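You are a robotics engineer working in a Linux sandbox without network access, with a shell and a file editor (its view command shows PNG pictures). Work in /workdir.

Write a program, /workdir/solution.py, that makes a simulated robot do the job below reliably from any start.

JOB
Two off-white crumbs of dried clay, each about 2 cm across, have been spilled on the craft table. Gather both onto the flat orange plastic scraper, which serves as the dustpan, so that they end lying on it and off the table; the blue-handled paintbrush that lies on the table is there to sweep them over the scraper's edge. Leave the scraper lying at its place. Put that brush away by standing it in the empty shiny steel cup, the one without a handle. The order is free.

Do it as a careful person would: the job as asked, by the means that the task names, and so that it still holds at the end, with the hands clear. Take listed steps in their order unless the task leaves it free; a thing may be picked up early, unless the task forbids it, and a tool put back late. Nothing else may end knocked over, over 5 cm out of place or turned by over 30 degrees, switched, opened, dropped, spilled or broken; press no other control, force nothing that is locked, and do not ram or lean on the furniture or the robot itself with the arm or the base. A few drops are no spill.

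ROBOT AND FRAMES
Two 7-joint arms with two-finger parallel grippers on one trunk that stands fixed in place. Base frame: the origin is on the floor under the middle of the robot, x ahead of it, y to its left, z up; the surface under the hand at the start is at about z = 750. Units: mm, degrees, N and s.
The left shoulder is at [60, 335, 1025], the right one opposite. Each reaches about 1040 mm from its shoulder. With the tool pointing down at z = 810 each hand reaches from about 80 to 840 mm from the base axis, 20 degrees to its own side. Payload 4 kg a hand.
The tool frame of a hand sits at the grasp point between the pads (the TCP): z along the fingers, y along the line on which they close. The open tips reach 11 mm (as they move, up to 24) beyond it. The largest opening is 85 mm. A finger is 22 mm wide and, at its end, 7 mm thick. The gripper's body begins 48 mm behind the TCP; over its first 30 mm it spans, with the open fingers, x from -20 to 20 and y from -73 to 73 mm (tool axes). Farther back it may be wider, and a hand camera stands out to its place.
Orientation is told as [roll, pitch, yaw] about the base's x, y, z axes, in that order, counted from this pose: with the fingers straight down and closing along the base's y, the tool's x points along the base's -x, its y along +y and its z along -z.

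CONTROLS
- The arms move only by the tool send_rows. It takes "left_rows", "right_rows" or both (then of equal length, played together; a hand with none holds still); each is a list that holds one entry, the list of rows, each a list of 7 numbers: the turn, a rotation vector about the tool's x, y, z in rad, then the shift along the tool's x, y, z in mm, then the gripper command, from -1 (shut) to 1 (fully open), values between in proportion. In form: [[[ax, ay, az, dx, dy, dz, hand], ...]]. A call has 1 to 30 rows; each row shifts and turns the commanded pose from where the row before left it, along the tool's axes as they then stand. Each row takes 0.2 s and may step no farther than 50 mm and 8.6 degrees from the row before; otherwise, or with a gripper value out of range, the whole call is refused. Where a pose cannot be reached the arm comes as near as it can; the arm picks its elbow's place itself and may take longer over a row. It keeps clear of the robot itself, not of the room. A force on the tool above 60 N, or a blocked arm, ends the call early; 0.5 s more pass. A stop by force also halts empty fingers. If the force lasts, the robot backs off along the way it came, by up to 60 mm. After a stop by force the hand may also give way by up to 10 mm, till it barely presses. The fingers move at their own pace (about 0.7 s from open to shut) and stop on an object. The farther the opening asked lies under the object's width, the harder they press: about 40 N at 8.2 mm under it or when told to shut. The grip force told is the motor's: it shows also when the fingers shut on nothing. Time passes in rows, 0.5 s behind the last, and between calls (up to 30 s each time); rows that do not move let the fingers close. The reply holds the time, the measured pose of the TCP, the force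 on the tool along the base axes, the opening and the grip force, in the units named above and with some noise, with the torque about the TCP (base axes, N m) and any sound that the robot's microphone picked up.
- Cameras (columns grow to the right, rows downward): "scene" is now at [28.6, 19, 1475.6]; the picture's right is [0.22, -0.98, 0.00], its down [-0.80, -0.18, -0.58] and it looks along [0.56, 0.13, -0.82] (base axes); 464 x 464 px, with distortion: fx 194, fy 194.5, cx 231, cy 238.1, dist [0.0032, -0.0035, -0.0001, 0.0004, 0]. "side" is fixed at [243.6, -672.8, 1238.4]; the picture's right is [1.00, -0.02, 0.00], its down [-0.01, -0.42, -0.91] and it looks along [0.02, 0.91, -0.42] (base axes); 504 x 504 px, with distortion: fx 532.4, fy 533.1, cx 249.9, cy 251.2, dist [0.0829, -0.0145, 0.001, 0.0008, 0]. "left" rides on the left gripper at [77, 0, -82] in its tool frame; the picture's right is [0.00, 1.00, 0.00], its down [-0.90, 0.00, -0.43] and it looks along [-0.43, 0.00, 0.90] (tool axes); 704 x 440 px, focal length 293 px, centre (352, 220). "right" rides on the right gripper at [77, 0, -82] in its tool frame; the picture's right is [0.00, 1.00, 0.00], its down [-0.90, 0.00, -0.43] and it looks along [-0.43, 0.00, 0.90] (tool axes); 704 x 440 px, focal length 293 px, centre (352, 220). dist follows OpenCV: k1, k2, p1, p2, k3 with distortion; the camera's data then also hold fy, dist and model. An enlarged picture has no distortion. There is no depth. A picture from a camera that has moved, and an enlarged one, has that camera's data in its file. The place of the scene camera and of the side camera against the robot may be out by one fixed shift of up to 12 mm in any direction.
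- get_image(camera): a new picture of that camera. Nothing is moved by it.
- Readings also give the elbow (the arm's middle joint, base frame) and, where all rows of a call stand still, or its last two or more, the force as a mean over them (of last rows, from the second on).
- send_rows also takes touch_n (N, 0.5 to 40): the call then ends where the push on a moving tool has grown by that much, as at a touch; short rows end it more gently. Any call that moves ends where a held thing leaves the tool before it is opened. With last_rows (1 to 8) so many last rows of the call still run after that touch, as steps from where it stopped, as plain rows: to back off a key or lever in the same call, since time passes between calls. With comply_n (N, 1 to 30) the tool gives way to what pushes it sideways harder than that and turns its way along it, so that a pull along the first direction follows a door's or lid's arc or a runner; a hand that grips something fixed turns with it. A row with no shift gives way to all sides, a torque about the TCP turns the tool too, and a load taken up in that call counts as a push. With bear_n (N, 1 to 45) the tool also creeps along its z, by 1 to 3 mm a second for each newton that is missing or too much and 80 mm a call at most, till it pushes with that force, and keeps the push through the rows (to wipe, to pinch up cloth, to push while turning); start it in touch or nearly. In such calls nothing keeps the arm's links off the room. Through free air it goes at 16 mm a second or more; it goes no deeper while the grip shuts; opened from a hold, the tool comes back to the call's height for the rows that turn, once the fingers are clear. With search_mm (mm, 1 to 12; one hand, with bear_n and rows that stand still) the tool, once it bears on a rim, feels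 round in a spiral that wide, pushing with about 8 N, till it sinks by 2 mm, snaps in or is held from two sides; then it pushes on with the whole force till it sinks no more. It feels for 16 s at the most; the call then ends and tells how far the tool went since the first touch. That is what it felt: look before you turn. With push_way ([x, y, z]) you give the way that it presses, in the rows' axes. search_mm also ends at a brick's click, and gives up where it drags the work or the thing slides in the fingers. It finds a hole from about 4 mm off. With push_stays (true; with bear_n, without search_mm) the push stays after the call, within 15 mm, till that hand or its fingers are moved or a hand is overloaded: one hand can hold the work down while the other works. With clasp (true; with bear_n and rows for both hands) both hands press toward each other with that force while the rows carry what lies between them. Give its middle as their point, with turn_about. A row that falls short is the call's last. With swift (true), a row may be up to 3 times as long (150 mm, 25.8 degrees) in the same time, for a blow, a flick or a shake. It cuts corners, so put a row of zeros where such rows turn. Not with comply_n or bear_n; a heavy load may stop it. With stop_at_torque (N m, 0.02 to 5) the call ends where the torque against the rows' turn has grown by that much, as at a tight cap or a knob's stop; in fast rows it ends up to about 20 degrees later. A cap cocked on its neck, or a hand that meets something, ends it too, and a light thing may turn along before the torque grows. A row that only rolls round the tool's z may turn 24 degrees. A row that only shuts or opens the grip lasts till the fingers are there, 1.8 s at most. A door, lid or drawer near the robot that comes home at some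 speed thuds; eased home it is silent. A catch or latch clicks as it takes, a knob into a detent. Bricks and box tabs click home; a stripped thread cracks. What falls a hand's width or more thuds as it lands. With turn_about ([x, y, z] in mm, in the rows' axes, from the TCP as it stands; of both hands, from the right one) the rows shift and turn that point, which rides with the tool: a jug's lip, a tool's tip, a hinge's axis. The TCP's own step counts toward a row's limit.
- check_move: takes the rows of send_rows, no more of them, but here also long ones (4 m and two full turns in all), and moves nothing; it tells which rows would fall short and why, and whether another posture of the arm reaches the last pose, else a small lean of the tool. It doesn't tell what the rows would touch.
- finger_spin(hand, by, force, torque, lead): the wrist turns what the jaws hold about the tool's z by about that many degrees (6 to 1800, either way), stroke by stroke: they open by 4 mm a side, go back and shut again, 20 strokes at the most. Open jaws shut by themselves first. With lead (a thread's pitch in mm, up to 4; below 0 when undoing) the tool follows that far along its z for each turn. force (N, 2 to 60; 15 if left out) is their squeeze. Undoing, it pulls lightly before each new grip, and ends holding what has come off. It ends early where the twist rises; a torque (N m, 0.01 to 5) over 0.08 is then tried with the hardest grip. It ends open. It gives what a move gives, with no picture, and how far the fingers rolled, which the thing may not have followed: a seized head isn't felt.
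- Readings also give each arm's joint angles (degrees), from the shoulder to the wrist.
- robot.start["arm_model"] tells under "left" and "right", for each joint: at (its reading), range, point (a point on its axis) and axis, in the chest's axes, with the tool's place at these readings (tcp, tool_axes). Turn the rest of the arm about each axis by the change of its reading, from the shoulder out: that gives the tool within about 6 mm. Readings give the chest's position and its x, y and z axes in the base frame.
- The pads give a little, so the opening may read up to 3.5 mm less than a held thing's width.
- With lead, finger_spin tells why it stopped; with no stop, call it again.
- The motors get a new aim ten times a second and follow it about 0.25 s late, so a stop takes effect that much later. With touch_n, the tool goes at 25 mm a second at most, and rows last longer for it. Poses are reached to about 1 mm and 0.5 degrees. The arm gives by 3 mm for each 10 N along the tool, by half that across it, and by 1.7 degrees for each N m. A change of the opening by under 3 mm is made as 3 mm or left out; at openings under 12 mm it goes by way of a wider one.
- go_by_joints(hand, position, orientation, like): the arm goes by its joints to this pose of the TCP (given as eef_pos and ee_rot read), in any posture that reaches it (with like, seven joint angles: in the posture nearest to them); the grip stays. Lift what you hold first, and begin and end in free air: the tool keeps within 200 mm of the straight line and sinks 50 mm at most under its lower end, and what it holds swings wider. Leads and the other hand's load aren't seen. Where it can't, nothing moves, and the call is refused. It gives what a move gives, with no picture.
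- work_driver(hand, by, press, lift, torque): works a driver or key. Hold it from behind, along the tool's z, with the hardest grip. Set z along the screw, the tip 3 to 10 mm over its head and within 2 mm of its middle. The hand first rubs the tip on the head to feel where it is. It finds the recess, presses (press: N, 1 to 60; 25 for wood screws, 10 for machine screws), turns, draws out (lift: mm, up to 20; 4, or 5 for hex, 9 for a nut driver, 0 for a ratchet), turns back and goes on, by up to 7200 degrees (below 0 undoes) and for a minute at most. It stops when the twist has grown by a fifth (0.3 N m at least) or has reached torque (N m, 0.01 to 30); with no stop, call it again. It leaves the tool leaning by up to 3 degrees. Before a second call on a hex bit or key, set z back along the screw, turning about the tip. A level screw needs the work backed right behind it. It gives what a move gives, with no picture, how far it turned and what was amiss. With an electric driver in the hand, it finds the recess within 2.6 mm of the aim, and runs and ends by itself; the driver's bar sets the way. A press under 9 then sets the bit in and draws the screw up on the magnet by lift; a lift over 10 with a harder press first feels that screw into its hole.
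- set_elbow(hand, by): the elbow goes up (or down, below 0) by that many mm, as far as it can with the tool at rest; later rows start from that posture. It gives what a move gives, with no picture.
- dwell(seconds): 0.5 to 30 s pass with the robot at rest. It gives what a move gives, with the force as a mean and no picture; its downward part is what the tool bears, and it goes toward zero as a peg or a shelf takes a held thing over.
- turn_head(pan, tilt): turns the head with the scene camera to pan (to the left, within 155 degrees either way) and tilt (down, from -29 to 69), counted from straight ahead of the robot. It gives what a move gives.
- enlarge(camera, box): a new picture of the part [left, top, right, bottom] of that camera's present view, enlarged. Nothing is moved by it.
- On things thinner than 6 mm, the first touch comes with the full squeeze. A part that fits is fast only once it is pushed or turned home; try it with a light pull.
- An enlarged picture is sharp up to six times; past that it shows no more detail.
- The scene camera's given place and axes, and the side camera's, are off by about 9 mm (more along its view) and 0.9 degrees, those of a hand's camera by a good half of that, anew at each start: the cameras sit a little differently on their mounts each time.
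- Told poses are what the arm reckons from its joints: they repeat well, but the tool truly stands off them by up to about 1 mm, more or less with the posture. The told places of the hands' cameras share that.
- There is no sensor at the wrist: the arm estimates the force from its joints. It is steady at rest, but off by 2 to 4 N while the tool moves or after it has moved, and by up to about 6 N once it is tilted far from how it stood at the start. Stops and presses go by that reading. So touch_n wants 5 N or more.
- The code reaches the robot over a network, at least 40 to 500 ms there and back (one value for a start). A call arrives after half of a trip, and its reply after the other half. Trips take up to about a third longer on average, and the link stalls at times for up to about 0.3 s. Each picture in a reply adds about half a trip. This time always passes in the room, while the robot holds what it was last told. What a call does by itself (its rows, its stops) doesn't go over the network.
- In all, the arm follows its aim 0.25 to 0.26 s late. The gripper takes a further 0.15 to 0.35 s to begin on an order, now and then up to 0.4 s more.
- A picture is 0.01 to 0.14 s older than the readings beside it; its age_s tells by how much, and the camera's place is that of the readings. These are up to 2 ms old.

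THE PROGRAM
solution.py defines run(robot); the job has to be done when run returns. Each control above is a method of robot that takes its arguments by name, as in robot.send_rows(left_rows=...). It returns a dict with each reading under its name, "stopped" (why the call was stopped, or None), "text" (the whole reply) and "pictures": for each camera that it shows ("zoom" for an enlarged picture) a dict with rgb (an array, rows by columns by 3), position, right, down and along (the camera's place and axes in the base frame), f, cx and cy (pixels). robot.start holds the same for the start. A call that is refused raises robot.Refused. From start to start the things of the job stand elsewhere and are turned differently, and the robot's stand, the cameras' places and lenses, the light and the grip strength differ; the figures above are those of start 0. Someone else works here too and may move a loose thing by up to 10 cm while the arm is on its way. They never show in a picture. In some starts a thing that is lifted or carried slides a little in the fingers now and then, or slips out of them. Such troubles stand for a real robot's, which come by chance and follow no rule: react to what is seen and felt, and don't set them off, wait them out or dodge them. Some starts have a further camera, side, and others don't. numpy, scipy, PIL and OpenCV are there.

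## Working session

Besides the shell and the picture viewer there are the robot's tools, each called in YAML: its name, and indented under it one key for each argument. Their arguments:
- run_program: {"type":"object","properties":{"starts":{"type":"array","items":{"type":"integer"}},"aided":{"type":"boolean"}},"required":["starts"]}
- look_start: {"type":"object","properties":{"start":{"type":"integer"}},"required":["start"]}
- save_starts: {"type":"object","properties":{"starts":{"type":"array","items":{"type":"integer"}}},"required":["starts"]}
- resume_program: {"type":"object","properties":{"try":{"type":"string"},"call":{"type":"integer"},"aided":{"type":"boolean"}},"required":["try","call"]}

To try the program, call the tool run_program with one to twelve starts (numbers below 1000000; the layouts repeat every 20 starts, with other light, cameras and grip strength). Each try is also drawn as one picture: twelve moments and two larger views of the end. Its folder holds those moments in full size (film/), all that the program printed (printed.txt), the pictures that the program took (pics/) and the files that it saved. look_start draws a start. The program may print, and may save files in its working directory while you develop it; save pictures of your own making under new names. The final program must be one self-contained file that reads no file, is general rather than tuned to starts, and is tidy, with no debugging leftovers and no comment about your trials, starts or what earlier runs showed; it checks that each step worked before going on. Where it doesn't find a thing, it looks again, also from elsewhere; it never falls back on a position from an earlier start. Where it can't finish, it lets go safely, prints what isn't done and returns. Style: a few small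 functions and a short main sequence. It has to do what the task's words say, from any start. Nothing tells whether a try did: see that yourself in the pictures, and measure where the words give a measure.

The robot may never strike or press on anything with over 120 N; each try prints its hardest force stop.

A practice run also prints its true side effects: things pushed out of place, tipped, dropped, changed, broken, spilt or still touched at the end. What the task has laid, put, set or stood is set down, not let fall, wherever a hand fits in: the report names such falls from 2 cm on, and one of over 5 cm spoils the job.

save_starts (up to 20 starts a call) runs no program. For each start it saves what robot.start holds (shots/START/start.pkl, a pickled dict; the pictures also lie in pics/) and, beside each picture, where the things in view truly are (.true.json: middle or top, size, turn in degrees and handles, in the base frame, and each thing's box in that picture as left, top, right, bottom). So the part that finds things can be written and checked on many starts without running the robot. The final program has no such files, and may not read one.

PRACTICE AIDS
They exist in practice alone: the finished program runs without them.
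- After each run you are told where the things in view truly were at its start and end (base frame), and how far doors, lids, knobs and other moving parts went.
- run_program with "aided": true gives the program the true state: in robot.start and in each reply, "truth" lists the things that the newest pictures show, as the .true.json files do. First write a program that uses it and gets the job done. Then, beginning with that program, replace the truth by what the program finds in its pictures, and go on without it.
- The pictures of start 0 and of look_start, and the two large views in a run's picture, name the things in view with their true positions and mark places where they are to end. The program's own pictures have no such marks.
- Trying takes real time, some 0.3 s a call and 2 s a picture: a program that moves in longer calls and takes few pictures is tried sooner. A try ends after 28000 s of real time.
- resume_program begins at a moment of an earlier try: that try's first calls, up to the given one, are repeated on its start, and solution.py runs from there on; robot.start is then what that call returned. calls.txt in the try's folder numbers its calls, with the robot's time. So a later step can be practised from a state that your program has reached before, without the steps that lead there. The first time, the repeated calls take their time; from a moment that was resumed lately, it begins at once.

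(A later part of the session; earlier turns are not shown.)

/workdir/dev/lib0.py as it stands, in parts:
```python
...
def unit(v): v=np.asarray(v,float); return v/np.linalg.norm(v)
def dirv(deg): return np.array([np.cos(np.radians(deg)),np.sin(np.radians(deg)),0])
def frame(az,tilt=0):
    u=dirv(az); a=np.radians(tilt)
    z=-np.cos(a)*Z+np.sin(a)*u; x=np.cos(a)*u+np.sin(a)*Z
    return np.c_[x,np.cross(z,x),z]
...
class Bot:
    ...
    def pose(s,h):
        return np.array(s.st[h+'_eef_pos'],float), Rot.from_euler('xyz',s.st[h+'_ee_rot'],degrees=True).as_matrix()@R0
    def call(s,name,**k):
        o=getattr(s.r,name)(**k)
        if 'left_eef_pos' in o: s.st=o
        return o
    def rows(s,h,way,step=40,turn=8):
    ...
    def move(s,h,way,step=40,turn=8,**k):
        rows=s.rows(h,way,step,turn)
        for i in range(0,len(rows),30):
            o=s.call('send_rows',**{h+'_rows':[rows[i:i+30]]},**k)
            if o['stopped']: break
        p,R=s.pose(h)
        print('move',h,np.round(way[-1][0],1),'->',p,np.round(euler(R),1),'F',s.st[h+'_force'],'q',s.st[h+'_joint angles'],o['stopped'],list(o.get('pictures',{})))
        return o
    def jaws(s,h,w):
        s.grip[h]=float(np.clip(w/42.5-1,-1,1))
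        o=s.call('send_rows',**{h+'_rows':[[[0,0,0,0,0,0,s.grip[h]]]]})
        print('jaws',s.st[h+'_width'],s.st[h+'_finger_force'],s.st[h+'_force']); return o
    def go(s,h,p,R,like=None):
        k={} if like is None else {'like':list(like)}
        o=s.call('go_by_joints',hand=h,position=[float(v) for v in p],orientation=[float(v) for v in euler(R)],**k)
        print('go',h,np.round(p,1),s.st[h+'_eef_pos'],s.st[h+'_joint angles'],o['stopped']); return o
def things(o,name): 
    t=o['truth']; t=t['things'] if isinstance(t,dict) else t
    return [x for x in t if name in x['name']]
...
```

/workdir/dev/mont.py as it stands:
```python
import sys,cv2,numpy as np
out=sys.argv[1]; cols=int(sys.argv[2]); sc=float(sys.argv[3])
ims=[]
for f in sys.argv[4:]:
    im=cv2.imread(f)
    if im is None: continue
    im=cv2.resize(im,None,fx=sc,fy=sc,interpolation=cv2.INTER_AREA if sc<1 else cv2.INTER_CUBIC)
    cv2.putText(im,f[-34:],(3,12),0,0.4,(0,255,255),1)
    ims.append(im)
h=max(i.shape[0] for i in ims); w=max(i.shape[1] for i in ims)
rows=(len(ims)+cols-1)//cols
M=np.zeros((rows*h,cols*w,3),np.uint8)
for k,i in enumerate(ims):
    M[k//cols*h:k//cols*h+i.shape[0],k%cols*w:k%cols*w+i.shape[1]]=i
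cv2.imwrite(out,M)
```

View /workdir/dev/m1.png

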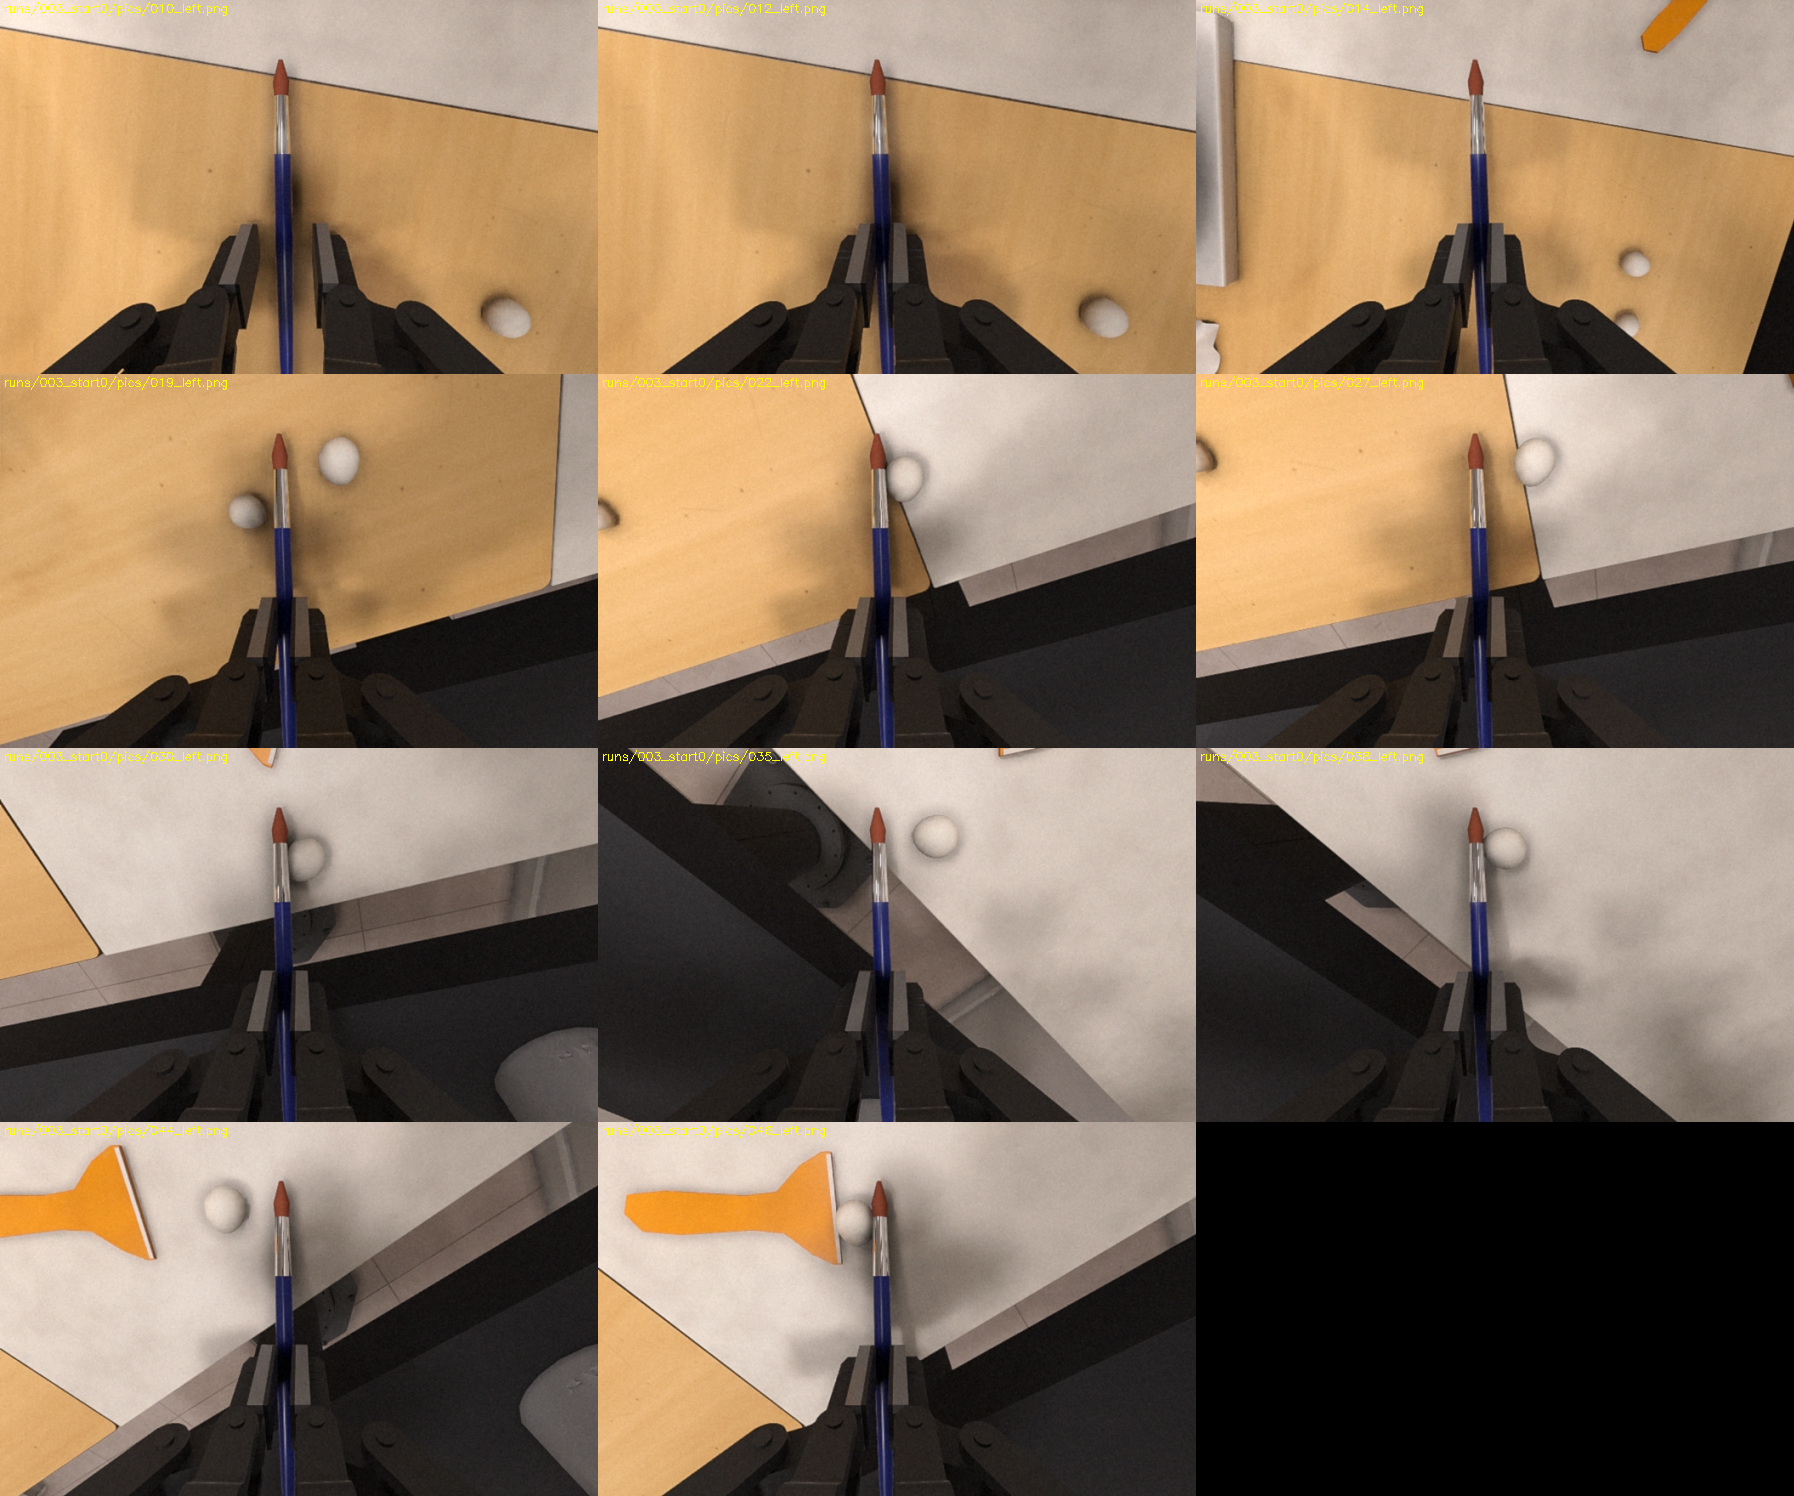

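```bash
cd /workdir; tail -12 runs/003_start0/calls.txt; cat > dev/e3.py <<'E'
def show(b,tag):
    o=b.st
    print(tag,[(t['name'][-7:],t['centre'],t['yaw'],t['tilt'],t['foot_top_z']) for n in('blue paint','crumb','scraper') for t in things(o,n)], b.st['left_force'],b.st['right_force'])
def run(robot):
    b=Bot(robot); st=robot.start
    h='left'; a=18
    t=np.array([75.8,0,50.2])
    bd=np.array([np.cos(np.radians(a)),0,np.sin(np.radians(a))])
    con=t-bd*12
    S=np.array([351,-141,750.]); u=dirv(57)
    p,_=b.pose(h); b.move(h,[(p+[-30,-30,30],None)])
    b.jaws('right',0)
    H=S+u*35
    R=frame(57+180,25)
    R=frame(57,-25)
    print(robot.check_move(right_rows=[b.rows('right',[(H+[0,0,150],R)],1000,100)])['text'])
    b.go('right',H+[0,0,150]+u*60,R)
    b.move('right',[(H+[0,0,40]+u*15,R)])
    b.call('get_image',camera='right')
    b.move('right',[(H+[0,0,20]+u*15,R)],step=2,touch_n=5)
    o=b.call('send_rows',right_rows=[[[0,0,0,0,0,0,-1]]*3],bear_n=8,push_stays=True,push_way=[float(v) for v in R.T@-Z]); print(o['text'])
    b.call('get_image',camera='side')
    def crumb():
        return np.array([t for t in things(b.st,'crumb') if t['size'][0]>18][0]['centre'])
    c=crumb(); c[2]=756; q=S-u*35; q[2]=756; d=unit(q-c)
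    R=frame(np.degrees(np.arctan2(d[1],d[0]))-90); off=R@con
    b.move(h,[(c-d*25-off+[0,0,30],R),(c-d*25-off,R)])
    b.move(h,[(q-d*40-off,R)],step=8)
    for k in range(36,11,-4):
        b.move(h,[(q-d*k-off,R)],step=2)
        b.call('get_image',camera=h); show(b,k)
    b.call('get_image',camera='side')
E
cat dev/lib0.py dev/e3.py > solution.py
```

```text
30 37.1 s get_image
31 39.6 s send_rows
32 39.8 s get_image
33 40.0 s get_image
34 41.0 s send_rows
35 44.0 s send_rows
36 44.9 s send_rows
37 45.0 s get_image
38 47.3 s send_rows
39 47.4 s get_image
40 47.6 s get_image
41 48.7 s send_rows
```

resume_program:
  try: "003_start0"
  call: 35
  aided: true

```text
start 0: the program ran to its end; ended at 75 s after 26 calls; force stops 0; side effects: blue brush is still touched; scraper is still touched; picture: runs/004_start0/film.png
truly, at the start (base frame, mm): blue paintbrush middle [463.0, 31.0, 754.0], turned -80.0 degrees; clay crumb middle [350.0, 45.0, 757.0], turned -141.0 degrees; orange plastic scraper middle [351.0, -141.0, 751.0], turned 57.0 degrees; clay crumb middle [344.0, 93.0, 756.0], turned -99.0 degrees; steel tool cup middle [475.0, 196.0, 795.0], turned -116.0 degrees; clay berry pot middle [663.0, -228.0, 775.0], turned 170.0 degrees; checked drying tray middle [660.0, -240.0, 754.0], turned 90.0 degrees; clay pebble pot middle [669.0, -284.0, 775.0], turned 130.0 degrees
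truly, at the end (base frame, mm): blue paintbrush middle [267.0, -137.0, 779.0], turned -37.0 degrees; clay crumb middle [323.0, -165.0, 759.0], turned 131.0 degrees; orange plastic scraper middle [350.0, -141.0, 751.0], turned 56.0 degrees; clay berry pot middle [663.0, -228.0, 775.0], turned 170.0 degrees; checked drying tray middle [660.0, -240.0, 754.0], turned 90.0 degrees; clay pebble pot middle [669.0, -284.0, 775.0], turned 130.0 degrees; white tile middle [738.0, 22.0, 755.0], turned 93.0 degrees; clay flower pot middle [675.0, -340.0, 775.0], turned 90.0 degrees; black saucepan middle [805.0, -21.0, 817.0], turned -36.0 degrees; crumpled tissue middle [682.0, 176.0, 760.0]; unpainted puppy figurine middle [638.0, -450.0, 776.0], turned 100.0 degrees
38.0, 21, [751.0, 810.0]), ('y crumb', [314.0, -186.0, 758.0], 178.0, 6, [750.0, 766.0]), ('y crumb', [344.0, 93.0, 756.0], -99.0, 1, [750.0, 762.0]), ('scraper', [350.0, -142.0, 751.0], 57.0, 0, [750.0, 752.0])] [-0.5, -3.5, -0.7] [1.9, 2.6, 7.2]
move left [ 263.6 -154.2  802.5] -> [ 263.7 -154.1  802.7] [2.000e-01 1.000e-01 1.433e+02] F [-1.2, -2.4, 0.8] q [73.3, 44.4, 10.6, 88.9, -10.2, 47.5, -22.1] None []
28 [('ntbrush', [258.0, -150.0, 780.0], -39.0, 19, [756.0, 803.0]), ('y crumb', [315.0, -185.0, 759.0], -175.0, 21, [748.0, 770.0]), ('y crumb', [344.0, 93.0, 756.0], -99.0, 1, [750.0, 762.0]), ('scraper', [350.0, -141.0, 751.0], 56.0, 0, [750.0, 752.0])] [-1.2, -2.4, 0.8] [2.0, 2.8, 7.4]
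move left [ 266.  -151.   802.5] -> [ 266.4 -149.7  802. ] [ -0.2  -0.2 143.3] F [0.3, -1.2, -0.4] q [73.0, 44.4, 10.7, 89.0, -10.0, 47.8, -21.9] None []
24 [('ntbrush', [260.0, -145.0, 779.0], -38.0, 15, [764.0, 795.0]), ('y crumb', [318.0, -182.0, 762.0], -179.0, 51, [747.0, 777.0]), ('y crumb', [344.0, 93.0, 756.0], -99.0, 1, [750.0, 762.0]), ('scraper', [350.0, -141.0, 751.0], 56.0, 0, [750.0, 752.0])] [0.3, -1.2, -0.4] [2.0, 2.7, 7.2]
move left [ 268.4 -147.8  802.5] -> [ 268.4 -148.2  802.4] [-2.000e-01 -1.000e-01  1.432e+02] F [0.3, -1.7, 0.1] q [72.8, 44.2, 10.6, 89.3, -9.9, 47.5, -21.5] None []
20 [('ntbrush', [262.0, -144.0, 780.0], -38.0, 15, [765.0, 794.0]), ('y crumb', [319.0, -181.0, 762.0], 178.0, 59, [747.0, 777.0]), ('y crumb', [344.0, 93.0, 756.0], -99.0, 1, [750.0, 762.0]), ('scraper', [350.0, -141.0, 751.0], 56.0, 0, [750.0, 752.0])] [0.3, -1.7, 0.1] [2.1, 2.8, 7.1]
move left [ 270.8 -144.6  802.5] -> [ 270.9 -144.4  802.8] [ -0.2   0.  143.1] F [1.0, -1.4, -0.4] q [72.4, 43.9, 10.6, 89.9, -9.8, 47.1, -21.1] None []
16 [('ntbrush', [265.0, -140.0, 780.0], -38.0, 15, [766.0, 794.0]), ('y crumb', [321.0, -179.0, 762.0], 165.0, 75, [747.0, 777.0]), ('y crumb', [344.0, 93.0, 756.0], -99.0, 1, [750.0, 762.0]), ('scraper', [350.0, -141.0, 751.0], 56.0, 0, [750.0, 752.0])] [1.0, -1.4, -0.4] [1.9, 2.6, 7.1]
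move left [ 273.2 -141.4  802.5] -> [ 272.6 -141.1  801.9] [1.000e-01 3.000e-01 1.432e+02] F [0.1, -1.7, -0.6] q [71.9, 43.6, 10.4, 90.9, -9.9, 46.1, -20.6] None []
12 [('ntbrush', [267.0, -137.0, 779.0], -37.0, 15, [767.0, 791.0]), ('y crumb', [322.0, -175.0, 761.0], 140.0, 100, [747.0, 776.0]), ('y crumb', [344.0, 93.0, 756.0], -99.0, 1, [750.0, 762.0]), ('scraper', [350.0, -141.0, 751.0], 56.0, 0, [750.0, 752.0])] [0.1, -1.7, -0.6] [2.0, 2.6, 7.2]
```

```bash
cd /workdir; cat runs/004_start0/printed.txt | head -42 | cut -c1-330 | grep -v "^left\|^chest\|^head"; P=runs/004_start0/pics; python3 dev/mont.py dev/m1.png 3 0.85 $(ls $P/0*_right.png | tail -n 1)  $(ls $P/0*_left.png | tail -n 7) $(ls $P/0*_side.png | tail -n 1)
```

```text
move left [ 203.7 -225.2  862.5] -> [ 203.9 -225.4  861.7] [ -0.3   0.3 144. ] F [0.3, -0.9, -0.6] q [82.4, 45.3, 13.0, 73.9, -9.9, 61.9, -32.4] None []
jaws 0.0 30.0 [1.2, 1.4, 0.0]
right hand would fall short: row 2 (row 2: the arm would meet the other arm; short by 10.0 mm and 4.0 degrees; another posture of the arm reaches the last pose)
go right [402.7 -61.3 900. ] [402.7, -61.8, 899.6] [12.6, 61.6, -69.7, 75.3, -132.6, -102.8, 157.2] None
move right [378.2 -99.1 790. ] -> [377.8 -98.9 790.3] [ 1.000e-01 -2.540e+01 -1.229e+02] F [0.3, 1.1, 1.4] q [8.8, 68.3, -65.5, 89.7, -126.6, -89.5, 150.9] None []
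move right [378.2 -99.1 770. ] -> [378.3 -98.6 777.2] [  -0.3  -25.  -123.3] F [1.8, 1.4, 1.8] q [8.5, 69.5, -64.8, 89.9, -125.8, -88.0, 150.6] stopped in row 10 (right hand): the force on the tool changed by as much as was asked; the commanded pose now lies on the row's line, as far along as the tool got []
time_s: 62.3
right_eef_pos: [378.5, -98.5, 776.5]
right_ee_rot: [-0.2, -25.0, -123.3]
right_force: [1.4, 1.6, 6.5]
right_mean force: [1.5, 1.39, 5.45]
right_still pressing with: 8
right_torque: [-0.25, 0.15, 0.0]
right_width: 0.0
right_finger_force: 29.6
right_joint angles: [8.6, 69.5, -64.7, 89.9, -125.7, -87.9, 150.5]
right_elbow: [449.0, -280.1, 1177.1]
right joints allow a turn about the tool's z of: [50.0, -30.0]
move left [ 233.5 -194.4  802.5] -> [ 234.  -194.4  802.9] [ 0.000e+00 -1.000e-01  1.431e+02] F [-0.6, -2.0, -2.5] q [77.8, 47.3, 11.2, 82.2, -10.5, 51.6, -26.6] None []
move left [ 256.4 -163.8  802.5] -> [ 255.9 -163.9  801.7] [-1.000e-01 -1.000e-01  1.431e+02] F [0.9, -2.3, -0.3] q [74.6, 45.2, 10.8, 87.2, -10.2, 48.7, -23.3] None []
move left [ 258.8 -160.6  802.5] -> [ 258.5 -160.2  802.5] [1.000e-01 1.000e-01 1.431e+02] F [0.7, -2.0, -2.1] q [74.1, 44.8, 10.7, 88.0, -10.2, 48.0, -22.8] None []
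36 [('ntbrush', [252.0, -156.0, 780.0], -37.0, 21, [749.0, 811.0]), ('y crumb', [314.0, -187.0, 757.0], 175.0, 0, [750.0, 764.0]), ('y crumb', [344.0, 93.0, 756.0], -99.0, 1, [750.0, 762.0]), ('scraper', [350.0, -142.0, 751.0], 57.0, 0, [750.0, 752.0])] [0.7, -2.0, -2.1] [1.9, 2.5, 7.0]
move left [ 261.2 -157.4  802.5] -> [ 261.2 -158.3  803.3] [2.000e-01 1.000e-01 1.433e+02] F [-0.5, -3.5, -0.7] q [73.7, 44.6, 10.7, 88.2, -10.2, 47.9, -22.5] None []
32 [('ntbrush', [255.0, -154.0, 780.0], -38.0, 21, [751.0, 810.0]), ('y crumb', [314.0, -186.0, 758.0], 178.0, 6, [750.0, 766.0]), ('y crumb', [344.0, 93.0, 756.0], -99.0, 1, [750.0, 762.0]), ('scraper', [350.0, -142.0, 751.0], 57.0, 0, [750.0, 752.0])] [-0.5, -3.5, -0.7] [1.9, 2.6, 7.2]
move left [ 263.6 -154.2  802.5] -> [ 263.7 -154.1  802.7] [2.000e-01 1.000e-01 1.433e+02] F [-1.2, -2.4, 0.8] q [73.3, 44.4, 10.6, 88.9, -10.2, 47.5, -22.1] None []
28 [('ntbrush', [258.0, -150.0, 780.0], -39.0, 19, [756.0, 803.0]), ('y crumb', [315.0, -185.0, 759.0], -175.0, 21, [748.0, 770.0]), ('y crumb', [344.0, 93.0, 756.0], -99.0, 1, [750.0, 762.0]), ('scraper', [350.0, -141.0, 751.0], 56.0, 0, [750.0, 752.0])] [-1.2, -2.4, 0.8] [2.0, 2.8, 7.4]
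move left [ 266.  -151.   802.5] -> [ 266.4 -149.7  802. ] [ -0.2  -0.2 143.3] F [0.3, -1.2, -0.4] q [73.0, 44.4, 10.7, 89.0, -10.0, 47.8, -21.9] None []
24 [('ntbrush', [260.0, -145.0, 779.0], -38.0, 15, [764.0, 795.0]), ('y crumb', [318.0, -182.0, 762.0], -179.0, 51, [747.0, 777.0]), ('y crumb', [344.0, 93.0, 756.0], -99.0, 1, [750.0, 762.0]), ('scraper', [350.0, -141.0, 751.0], 56.0, 0, [750.0, 752.0])] [0.3, -1.2, -0.4] [2.0, 2.7, 7.2]
move left [ 268.4 -147.8  802.5] -> [ 268.4 -148.2  802.4] [-2.000e-01 -1.000e-01  1.432e+02] F [0.3, -1.7, 0.1] q [72.8, 44.2, 10.6, 89.3, -9.9, 47.5, -21.5] None []
20 [('ntbrush', [262.0, -144.0, 780.0], -38.0, 15, [765.0, 794.0]), ('y crumb', [319.0, -181.0, 762.0], 178.0, 59, [747.0, 777.0]), ('y crumb', [344.0, 93.0, 756.0], -99.0, 1, [750.0, 762.0]), ('scraper', [350.0, -141.0, 751.0], 56.0, 0, [750.0, 752.0])] [0.3, -1.7, 0.1] [2.1, 2.8, 7.1]
```

View /workdir/dev/m1.png

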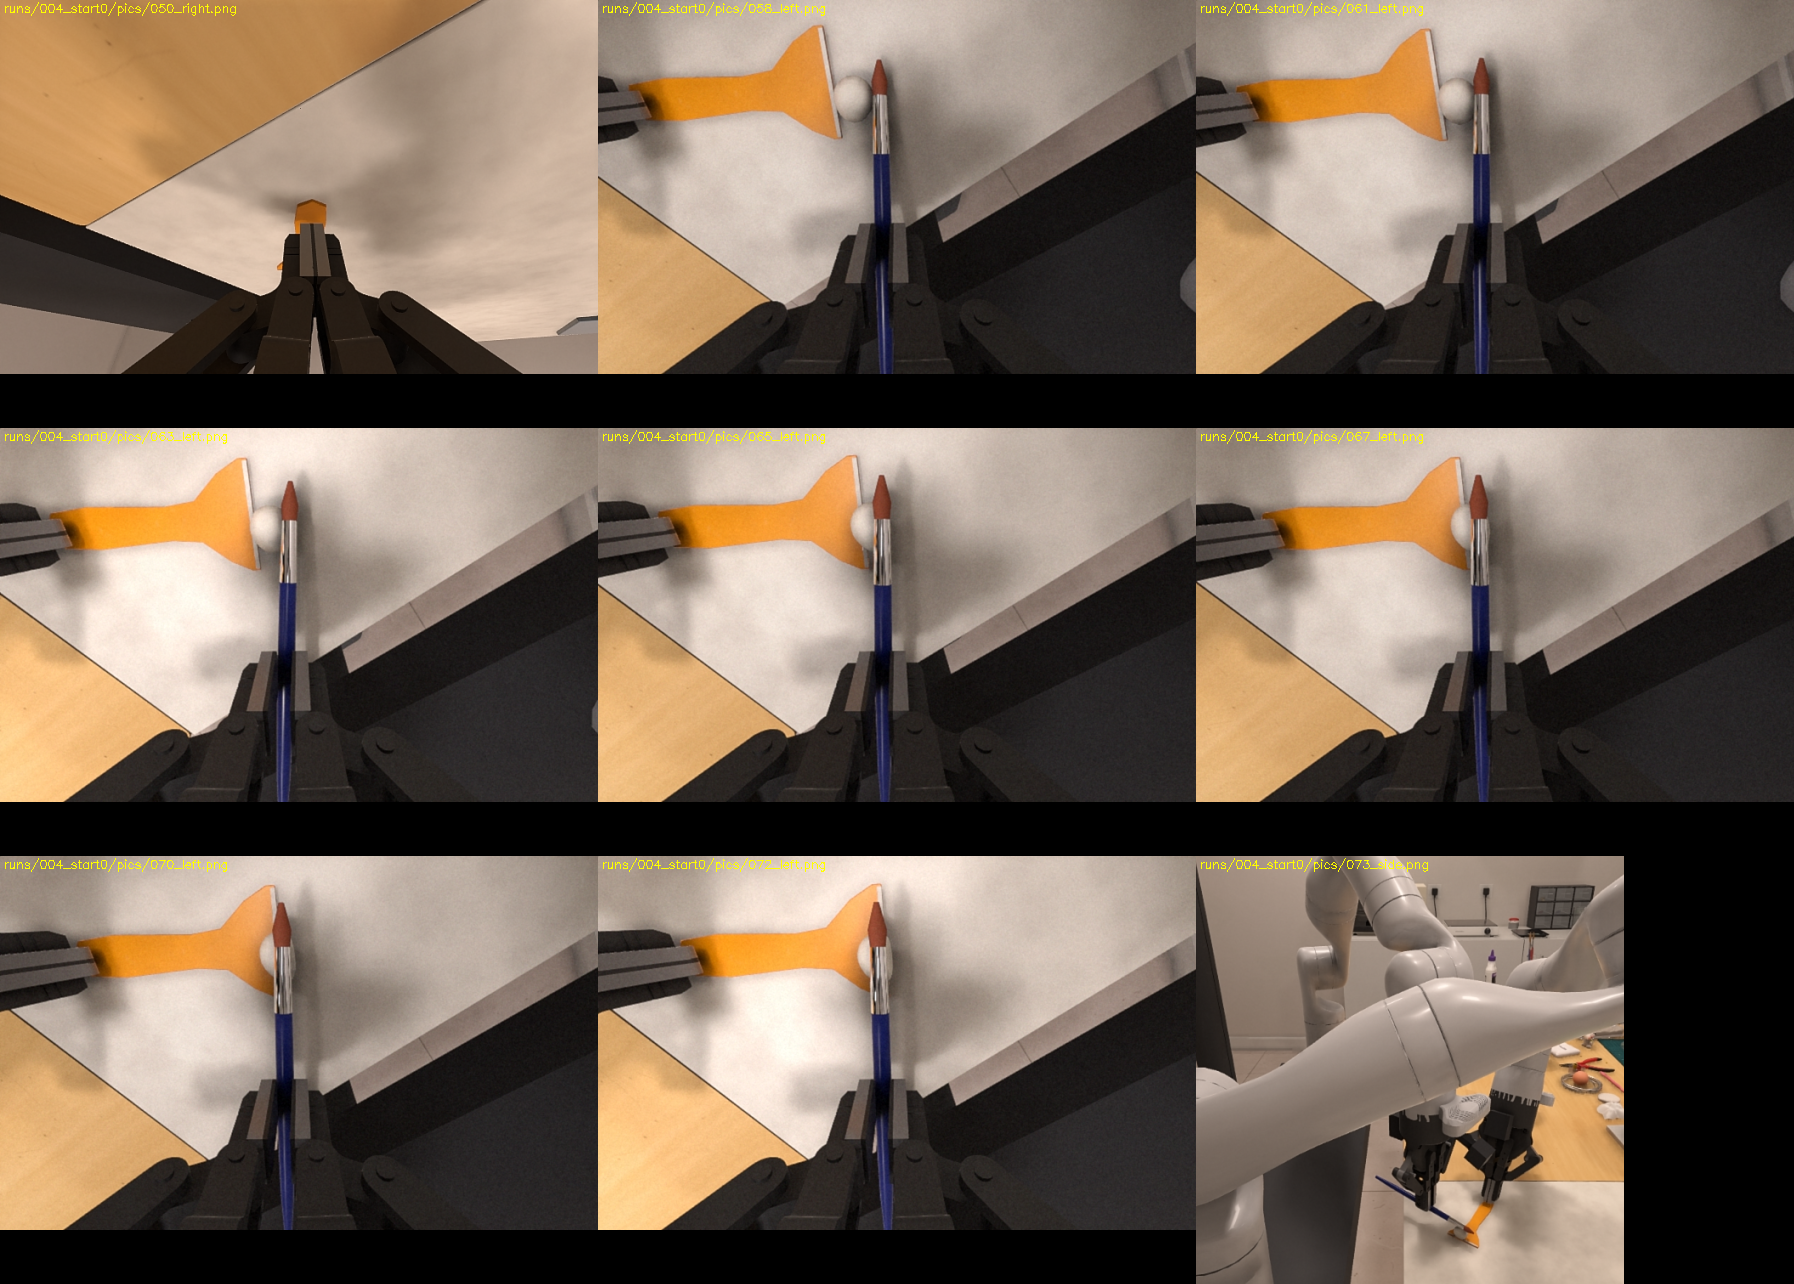

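```bash
cd /workdir; pip list 2>/dev/null | tr -s ' ' | tr '\n' ';'; which gcc g++ cc; sed -n 34,52p runs/004_start0/calls.txt; cat > dev/e4.py <<'E'
S=np.array([350.3,-141.5,750.]); u=dirv(56.5); v=np.cross(Z,u); E=S-u*48.5
def show(b,tag):
    o=b.st
    c=[t for t in things(o,'crumb') if t['size'][0]>18][0]; br=things(o,'blue paint')[0]
    d=np.array(c['centre'])-E
    print(tag,'depth %.1f lat %.1f z %.0f tilt %d yaw %d'%(d@u,d@v,d[2],c['tilt'],c['yaw']),'brush',br['foot_top_z'],'scr',things(o,'scraper')[0]['centre'],b.st['left_force'])
def run(robot):
    import builtins
    b=Bot(robot); st=robot.start
    h='left'; a=18
    t=np.array([75.8,0,50.2])
    bd=np.array([np.cos(np.radians(a)),0,np.sin(np.radians(a))])
    con=t-bd*ALONG
    c=np.array([t for t in things(b.st,'crumb') if t['size'][0]>18][0]['centre']); c[2]=750+HGT
    show(b,'start')
    R=frame(56.5-90,LEAN); off=R@con
    b.move(h,[(c-u*25-off+[0,0,10],R),(c-u*25-off,R)],step=10)
    d0=(c-E)@u
    for k,step,dz in STEPS:
        rows=b.rows(h,[(c+u*(k-d0)-off+Z*dz,R)],step)
        b.call('send_rows',left_rows=[rows]); show(b,k)
    b.call('get_image',camera=h)
    p,_=b.pose(h)
    b.call('send_rows',left_rows=[b.rows(h,[(p-u*15+Z*2,R)],5)]); show(b,'back')
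    for i in range(3): b.call('dwell',seconds=1); show(b,'rest')
    b.call('get_image',camera=h)
E
(cat dev/lib0.py dev/e4.py; echo "ALONG=9; HGT=4.5; LEAN=8; STEPS=[(-24,8,0)]+[(k,1.5,0) for k in range(-21,-6,3)]+[(k,1.5,1.5) for k in range(-6,4,3)]") > solution.py
```

```text
34 41.0 s send_rows
35 44.0 s send_rows
36 45.1 s send_rows
37 46.9 s send_rows
38 47.0 s check_move
39 56.8 s go_by_joints
40 58.2 s send_rows
41 58.3 s get_image
42 61.1 s send_rows
43 62.3 s send_rows
44 62.4 s get_image
45 63.7 s send_rows
46 65.3 s send_rows
47 66.5 s send_rows
48 66.6 s get_image
49 67.7 s send_rows
50 67.8 s get_image
51 69.1 s send_rows
52 69.2 s get_imagewhich: no gcc in (/usr/local/sbin:/usr/local/bin:/usr/sbin:/usr/bin:/sbin:/bin)
which: no g++ in (/usr/local/sbin:/usr/local/bin:/usr/sbin:/usr/bin:/sbin:/bin)
which: no cc in (/usr/local/sbin:/usr/local/bin:/usr/sbin:/usr/bin:/sbin:/bin)
```

resume_program:
  try: "004_start0"
  call: 45
  aided: true

```text
start 0: the program ran to its end; ended at 86 s after 17 calls; force stops 0; side effects: blue brush is still touched; scraper is still touched; picture: runs/005_start0/film.png
truly, at the start (base frame, mm): blue paintbrush middle [463.0, 31.0, 754.0], turned -80.0 degrees; clay crumb middle [350.0, 45.0, 757.0], turned -141.0 degrees; orange plastic scraper middle [351.0, -141.0, 751.0], turned 57.0 degrees; clay crumb middle [344.0, 93.0, 756.0], turned -99.0 degrees; steel tool cup middle [475.0, 196.0, 795.0], turned -116.0 degrees; clay berry pot middle [663.0, -228.0, 775.0], turned 170.0 degrees; checked drying tray middle [660.0, -240.0, 754.0], turned 90.0 degrees; clay pebble pot middle [669.0, -284.0, 775.0], turned 130.0 degrees
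truly, at the end (base frame, mm): blue paintbrush middle [250.0, -148.0, 773.0], turned -35.0 degrees; clay crumb middle [333.0, -198.0, 757.0], turned 167.0 degrees; orange plastic scraper middle [354.0, -144.0, 751.0], turned 61.0 degrees; steel tool cup middle [475.0, 196.0, 795.0], turned -116.0 degrees; clay berry pot middle [663.0, -228.0, 775.0], turned 170.0 degrees; checked drying tray middle [660.0, -240.0, 754.0], turned 90.0 degrees; clay pebble pot middle [669.0, -284.0, 775.0], turned 130.0 degrees; white tile middle [738.0, 22.0, 755.0], turned 93.0 degrees; clay flower pot middle [675.0, -340.0, 775.0], turned 90.0 degrees; black saucepan middle [805.0, -21.0, 817.0], turned -36.0 degrees; unpainted puppy figurine middle [638.0, -450.0, 776.0], turned 100.0 degrees
start depth -38.9 lat 2.5 z 7 tilt 0 yaw 166 brush [749.0, 811.0] scr [350.0, -142.0, 751.0] [1.0, -1.8, 1.0]
move left [ 225.2 -193.5  792.1] -> [ 225.3 -193.6  791.7] [-1.000e-01  8.000e+00  1.461e+02] F [1.1, -0.7, -0.1] q [84.6, 45.3, 15.2, 91.2, -8.8, 38.8, -33.8] None []
-24 depth -10.9 lat -1.8 z 7 tilt 0 yaw 169 brush [750.0, 788.0] scr [350.0, -142.0, 751.0] [1.1, -1.4, -0.6]
-21 depth -9.5 lat -2.1 z 7 tilt 0 yaw 169 brush [750.0, 788.0] scr [350.0, -142.0, 751.0] [0.5, -1.9, -0.2]
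-18 depth -9.2 lat -4.3 z 7 tilt 2 yaw 167 brush [750.0, 787.0] scr [351.0, -143.0, 751.0] [-1.2, -2.1, -1.1]
-15 depth -9.5 lat -5.7 z 7 tilt 1 yaw 166 brush [749.0, 787.0] scr [352.0, -143.0, 751.0] [-2.6, -2.6, -1.5]
-12 depth -8.7 lat -15.9 z 7 tilt 0 yaw 169 brush [749.0, 787.0] scr [354.0, -144.0, 751.0] [1.8, -1.2, -1.5]
-9 depth -8.7 lat -15.9 z 7 tilt 0 yaw 169 brush [749.0, 787.0] scr [354.0, -144.0, 751.0] [0.7, -1.5, -1.9]
-6 depth -8.2 lat -16.8 z 7 tilt 0 yaw 167 brush [751.0, 788.0] scr [354.0, -144.0, 751.0] [1.4, -2.1, -2.6]
-3 depth -8.2 lat -16.8 z 7 tilt 0 yaw 167 brush [752.0, 789.0] scr [354.0, -144.0, 751.0] [1.4, -1.7, -2.2]
0 depth -8.2 lat -16.8 z 7 tilt 0 yaw 167 brush [751.0, 788.0] scr [354.0, -144.0, 751.0] [1.2, -1.6, -1.6]
3 depth -8.2 lat -16.8 z 7 tilt 0 yaw 167 brush [752.0, 789.0] scr [354.0, -144.0, 751.0] [1.8, -0.4, -0.1]
back depth -8.2 lat -16.8 z 7 tilt 0 yaw 167 brush [754.0, 791.0] scr [354.0, -144.0, 751.0] [0.3, -1.2, -1.3]
rest depth -8.2 lat -16.8 z 7 tilt 0 yaw 167 brush [754.0, 791.0] scr [354.0, -144.0, 751.0] [0.1, -1.4, -1.3]
rest depth -8.2 lat -16.8 z 7 tilt 0 yaw 167 brush [754.0, 791.0] scr [354.0, -144.0, 751.0] [0.2, -1.3, -1.2]
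rest depth -8.2 lat -16.8 z 7 tilt 0 yaw 167 brush [754.0, 791.0] scr [354.0, -144.0, 751.0] [0.2, -1.2, -1.3]
```

```bash
cd /workdir; (cat dev/lib0.py dev/e4.py; echo "ALONG=18; HGT=7.5; LEAN=6; STEPS=[(-45,8,0),(4,50,0)]") > solution.py
```

```text
(no output)
```

resume_program:
  try: "004_start0"
  call: 45
  aided: true

```text
start 0: the program ran to its end; ended at 76 s after 9 calls; force stops 0; side effects: blue brush is still touched; scraper is still touched; picture: runs/006_start0/film.png
truly, at the start (base frame, mm): blue paintbrush middle [463.0, 31.0, 754.0], turned -80.0 degrees; clay crumb middle [350.0, 45.0, 757.0], turned -141.0 degrees; orange plastic scraper middle [351.0, -141.0, 751.0], turned 57.0 degrees; clay crumb middle [344.0, 93.0, 756.0], turned -99.0 degrees; steel tool cup middle [475.0, 196.0, 795.0], turned -116.0 degrees; clay berry pot middle [663.0, -228.0, 775.0], turned 170.0 degrees; checked drying tray middle [660.0, -240.0, 754.0], turned 90.0 degrees; clay pebble pot middle [669.0, -284.0, 775.0], turned 130.0 degrees
truly, at the end (base frame, mm): blue paintbrush middle [258.0, -153.0, 775.0], turned -33.0 degrees; clay crumb middle [322.0, -163.0, 759.0], turned 130.0 degrees; orange plastic scraper middle [351.0, -142.0, 751.0], turned 57.0 degrees; clay crumb middle [344.0, 93.0, 756.0], turned -99.0 degrees; clay berry pot middle [663.0, -228.0, 775.0], turned 170.0 degrees; checked drying tray middle [660.0, -240.0, 754.0], turned 90.0 degrees; clay pebble pot middle [669.0, -284.0, 775.0], turned 130.0 degrees; white tile middle [738.0, 22.0, 755.0], turned 93.0 degrees; clay flower pot middle [675.0, -340.0, 775.0], turned 90.0 degrees; black saucepan middle [805.0, -21.0, 817.0], turned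 -36.0 degrees; crumpled tissue middle [682.0, 176.0, 760.0]; unpainted puppy figurine middle [638.0, -450.0, 776.0], turned 100.0 degrees
start depth -38.9 lat 2.5 z 7 tilt 0 yaw 166 brush [749.0, 811.0] scr [350.0, -142.0, 751.0] [1.0, -1.8, 1.0]
move left [ 233.6 -199.1  795.8] -> [ 234.5 -198.7  795.5] [ -0.2   6.1 146. ] F [1.0, -0.8, -1.2] q [82.3, 46.2, 14.3, 87.5, -9.3, 42.8, -32.1] None []
-45 depth -33.1 lat 2.7 z 7 tilt 0 yaw 167 brush [750.0, 794.0] scr [350.0, -142.0, 751.0] [0.0, -2.0, 0.2]
4 depth 6.3 lat 4.8 z 11 tilt 100 yaw 140 brush [768.0, 778.0] scr [351.0, -142.0, 751.0] [1.5, -0.9, -0.4]
back depth 15.0 lat 11.7 z 9 tilt 144 yaw 130 brush [769.0, 780.0] scr [351.0, -142.0, 751.0] [0.9, -0.7, -1.2]
rest depth 15.0 lat 11.7 z 9 tilt 144 yaw 130 brush [769.0, 780.0] scr [351.0, -142.0, 751.0] [0.9, -0.7, -1.2]
rest depth 15.0 lat 11.7 z 9 tilt 144 yaw 130 brush [769.0, 780.0] scr [351.0, -142.0, 751.0] [0.9, -0.7, -1.2]
rest depth 15.0 lat 11.7 z 9 tilt 144 yaw 130 brush [769.0, 780.0] scr [351.0, -142.0, 751.0] [1.0, -0.7, -1.3]
```

```bash
cd /workdir; (cat dev/lib0.py dev/e4.py; cat <<'E'
ALONG=18; HGT=7.5; LEAN=6
STEPS=[(-26,8,0),(-22,2,0)]+[(round(-21*np.cos(a),1),1.5,2+21*np.sin(a)-7.5) for a in np.radians([20,35,50,65,80,90])]+[(5,1.5,15),(10,1.5,14),(15,1.5,13),(15,5,30),(-15,10,30),(-10,5,0.5)]+[(k,2,0.5) for k in range(0,36,4)]
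E
) > solution.py
```

```text
(no output)
```

resume_program:
  try: "004_start0"
  call: 45
  aided: true

```text
start 0: the program ran to its end; ended at 104 s after 30 calls; force stops 0; side effects: blue brush is still touched; scraper is still touched; picture: runs/007_start0/film.png
truly, at the start (base frame, mm): blue paintbrush middle [463.0, 31.0, 754.0], turned -80.0 degrees; clay crumb middle [350.0, 45.0, 757.0], turned -141.0 degrees; orange plastic scraper middle [351.0, -141.0, 751.0], turned 57.0 degrees; clay crumb middle [344.0, 93.0, 756.0], turned -99.0 degrees; steel tool cup middle [475.0, 196.0, 795.0], turned -116.0 degrees; clay berry pot middle [663.0, -228.0, 775.0], turned 170.0 degrees; checked drying tray middle [660.0, -240.0, 754.0], turned 90.0 degrees; clay pebble pot middle [669.0, -284.0, 775.0], turned 130.0 degrees
truly, at the end (base frame, mm): blue paintbrush middle [274.0, -129.0, 774.0], turned -33.0 degrees; clay crumb middle [314.0, -187.0, 757.0], turned -176.0 degrees; orange plastic scraper middle [350.0, -143.0, 751.0], turned 56.0 degrees; clay crumb middle [344.0, 93.0, 756.0], turned -99.0 degrees; clay berry pot middle [663.0, -228.0, 775.0], turned 170.0 degrees; checked drying tray middle [660.0, -240.0, 754.0], turned 90.0 degrees; clay pebble pot middle [669.0, -284.0, 775.0], turned 130.0 degrees; white tile middle [738.0, 22.0, 755.0], turned 93.0 degrees; clay flower pot middle [675.0, -340.0, 775.0], turned 90.0 degrees; black saucepan middle [805.0, -21.0, 817.0], turned -36.0 degrees; crumpled tissue middle [682.0, 176.0, 760.0]; unpainted puppy figurine middle [638.0, -450.0, 776.0], turned 100.0 degrees
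]
-13.5 depth -9.5 lat 5.2 z 7 tilt 0 yaw -176 brush [761.0, 805.0] scr [350.0, -142.0, 751.0] [1.5, -0.7, -1.3]
-8.9 depth -9.5 lat 5.2 z 7 tilt 0 yaw -176 brush [764.0, 808.0] scr [350.0, -142.0, 751.0] [1.4, -1.7, -2.4]
-3.6 depth -9.5 lat 5.2 z 7 tilt 0 yaw -176 brush [766.0, 810.0] scr [350.0, -143.0, 751.0] [1.0, -2.2, -2.2]
-0.0 depth -9.5 lat 5.2 z 7 tilt 0 yaw -176 brush [766.0, 809.0] scr [350.0, -143.0, 751.0] [0.1, -1.1, -0.7]
5 depth -9.5 lat 5.2 z 7 tilt 0 yaw -176 brush [766.0, 809.0] scr [350.0, -143.0, 751.0] [1.0, -0.6, 0.8]
10 depth -9.5 lat 5.2 z 7 tilt 0 yaw -176 brush [765.0, 809.0] scr [350.0, -143.0, 751.0] [-0.6, -2.1, -1.2]
15 depth -9.5 lat 5.2 z 7 tilt 0 yaw -176 brush [764.0, 807.0] scr [350.0, -143.0, 751.0] [-0.7, -1.3, -1.2]
15 depth -9.5 lat 5.2 z 7 tilt 0 yaw -176 brush [782.0, 824.0] scr [350.0, -143.0, 751.0] [-0.2, -0.9, -0.6]
-15 depth -9.5 lat 5.2 z 7 tilt 0 yaw -176 brush [780.0, 824.0] scr [350.0, -143.0, 751.0] [1.3, -1.3, -0.6]
-10 depth -8.9 lat 4.3 z 7 tilt 3 yaw -176 brush [760.0, 788.0] scr [350.0, -143.0, 751.0] [-1.0, -1.3, 1.4]
0 depth -9.5 lat 5.2 z 7 tilt 0 yaw -176 brush [759.0, 788.0] scr [350.0, -143.0, 751.0] [0.1, -2.2, -1.2]
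4 depth -9.5 lat 5.2 z 7 tilt 0 yaw -176 brush [759.0, 787.0] scr [350.0, -143.0, 751.0] [-0.7, -1.7, -1.2]
8 depth -9.5 lat 5.2 z 7 tilt 0 yaw -176 brush [759.0, 786.0] scr [350.0, -143.0, 751.0] [-0.2, -1.6, -1.0]
12 depth -9.5 lat 5.2 z 7 tilt 0 yaw -176 brush [758.0, 787.0] scr [350.0, -143.0, 751.0] [-0.5, -1.9, 0.7]
16 depth -9.5 lat 5.2 z 7 tilt 0 yaw -176 brush [759.0, 787.0] scr [350.0, -143.0, 751.0] [0.5, -1.0, 0.3]
20 depth -9.5 lat 5.2 z 7 tilt 0 yaw -176 brush [758.0, 787.0] scr [350.0, -143.0, 751.0] [1.4, -2.5, 0.7]
24 depth -9.5 lat 5.2 z 7 tilt 0 yaw -176 brush [759.0, 787.0] scr [350.0, -143.0, 751.0] [0.8, -1.2, 0.2]
28 depth -9.5 lat 5.2 z 7 tilt 0 yaw -176 brush [760.0, 788.0] scr [350.0, -143.0, 751.0] [0.8, -2.6, 0.1]
32 depth -9.5 lat 5.2 z 7 tilt 0 yaw -176 brush [758.0, 786.0] scr [350.0, -143.0, 751.0] [0.7, -2.9, 0.9]
back depth -9.5 lat 5.2 z 7 tilt 0 yaw -176 brush [760.0, 788.0] scr [350.0, -143.0, 751.0] [0.1, -0.6, -0.9]
rest depth -9.5 lat 5.2 z 7 tilt 0 yaw -176 brush [760.0, 788.0] scr [350.0, -143.0, 751.0] [0.2, -0.5, -0.9]
rest depth -9.5 lat 5.2 z 7 tilt 0 yaw -176 brush [760.0, 788.0] scr [350.0, -143.0, 751.0] [0.3, -0.6, -0.9]
rest depth -9.5 lat 5.2 z 7 tilt 0 yaw -176 brush [760.0, 788.0] scr [350.0, -143.0, 751.0] [0.2, -0.6, -0.8]
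```

```bash
cd /workdir; cut -c1-120 runs/007_start0/printed.txt | head -16
```

```text
start depth -38.9 lat 2.5 z 7 tilt 0 yaw 166 brush [749.0, 811.0] scr [350.0, -142.0, 751.0] [1.0, -1.8, 1.0]
move left [ 233.6 -199.1  795.8] -> [ 234.5 -198.7  795.5] [ -0.2   6.1 146. ] F [1.0, -0.8, -1.2] q [82.3, 46.2, 14.3, 
-26 depth -13.9 lat 4.6 z 7 tilt 0 yaw 179 brush [750.0, 795.0] scr [350.0, -142.0, 751.0] [-0.2, -1.0, 0.4]
-22 depth -10.3 lat 4.6 z 7 tilt 0 yaw -179 brush [750.0, 794.0] scr [350.0, -142.0, 751.0] [0.2, -1.2, 0.3]
-19.7 depth -9.5 lat 5.2 z 7 tilt 0 yaw -176 brush [753.0, 796.0] scr [350.0, -142.0, 751.0] [-0.1, -0.8, -1.4]
-17.2 depth -9.5 lat 5.2 z 7 tilt 0 yaw -176 brush [757.0, 801.0] scr [350.0, -142.0, 751.0] [0.1, -1.7, -0.9]
-13.5 depth -9.5 lat 5.2 z 7 tilt 0 yaw -176 brush [761.0, 805.0] scr [350.0, -142.0, 751.0] [1.5, -0.7, -1.3]
-8.9 depth -9.5 lat 5.2 z 7 tilt 0 yaw -176 brush [764.0, 808.0] scr [350.0, -142.0, 751.0] [1.4, -1.7, -2.4]
-3.6 depth -9.5 lat 5.2 z 7 tilt 0 yaw -176 brush [766.0, 810.0] scr [350.0, -143.0, 751.0] [1.0, -2.2, -2.2]
-0.0 depth -9.5 lat 5.2 z 7 tilt 0 yaw -176 brush [766.0, 809.0] scr [350.0, -143.0, 751.0] [0.1, -1.1, -0.7]
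5 depth -9.5 lat 5.2 z 7 tilt 0 yaw -176 brush [766.0, 809.0] scr [350.0, -143.0, 751.0] [1.0, -0.6, 0.8]
10 depth -9.5 lat 5.2 z 7 tilt 0 yaw -176 brush [765.0, 809.0] scr [350.0, -143.0, 751.0] [-0.6, -2.1, -1.2]
15 depth -9.5 lat 5.2 z 7 tilt 0 yaw -176 brush [764.0, 807.0] scr [350.0, -143.0, 751.0] [-0.7, -1.3, -1.2]
15 depth -9.5 lat 5.2 z 7 tilt 0 yaw -176 brush [782.0, 824.0] scr [350.0, -143.0, 751.0] [-0.2, -0.9, -0.6]
-15 depth -9.5 lat 5.2 z 7 tilt 0 yaw -176 brush [780.0, 824.0] scr [350.0, -143.0, 751.0] [1.3, -1.3, -0.6]
-10 depth -8.9 lat 4.3 z 7 tilt 3 yaw -176 brush [760.0, 788.0] scr [350.0, -143.0, 751.0] [-1.0, -1.3, 1.4]
```

```bash
cd /workdir; tail -5 runs/006_start0/calls.txt; cat > dev/e5.py <<'E'
import builtins
S=np.array([350.6,-141.8,750.]); u=dirv(56.8); v=np.cross(Z,u); E=S-u*48.5
def cpos(b): return np.array([t for t in things(b.st,'crumb') if t['size'][0]>18][0]['centre'])
def show(b,tag):
    o=b.st
    c=[t for t in things(o,'crumb') if t['size'][0]>18][0]; br=things(o,'blue paint')[0]
    d=np.array(c['centre'])-E
    print(tag,'d %.1f lat %.1f z %.0f tilt %d yaw %d'%(d@u,d@v,d[2],c['tilt'],c['yaw']),'br',br['foot_top_z'][0],'F',b.st['left_force'])
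def mv(b,way,step=8):
    r=b.rows('left',way,step)
    for i in range(0,len(r),30): b.call('send_rows',left_rows=[r[i:i+30]])
def run(robot):
    b=Bot(robot); h='left'
    a=ANG; bd=np.array([np.cos(np.radians(a)),0,np.sin(np.radians(a))])
    con=np.array([-7.4,0,23.2])+bd*(87.5-ALONG)
    show(b,'start')
    p,_=b.pose(h)
    c=cpos(b); c[2]=750+HGT
    R=frame(56.8-90,ANG-SLOPE); off=R@con
    mv(b,[(p+Z*20,None),(c-u*20-off+Z*25,R),(c-u*20-off,R)])
    print(things(b.st,'blue paint'))
    for k in range(-14,26,3):
        mv(b,[(c+u*k-off,R)],1.5); show(b,k)
    b.call('get_image',camera=h)
E
(cat dev/lib0.py dev/e5.py; echo "ANG=6.5; SLOPE=12; ALONG=12; HGT=7") > solution.py
```

```text
50 70.4 s send_rows
51 72.0 s dwell
52 73.7 s dwell
53 75.3 s dwell
54 75.4 s get_image
```

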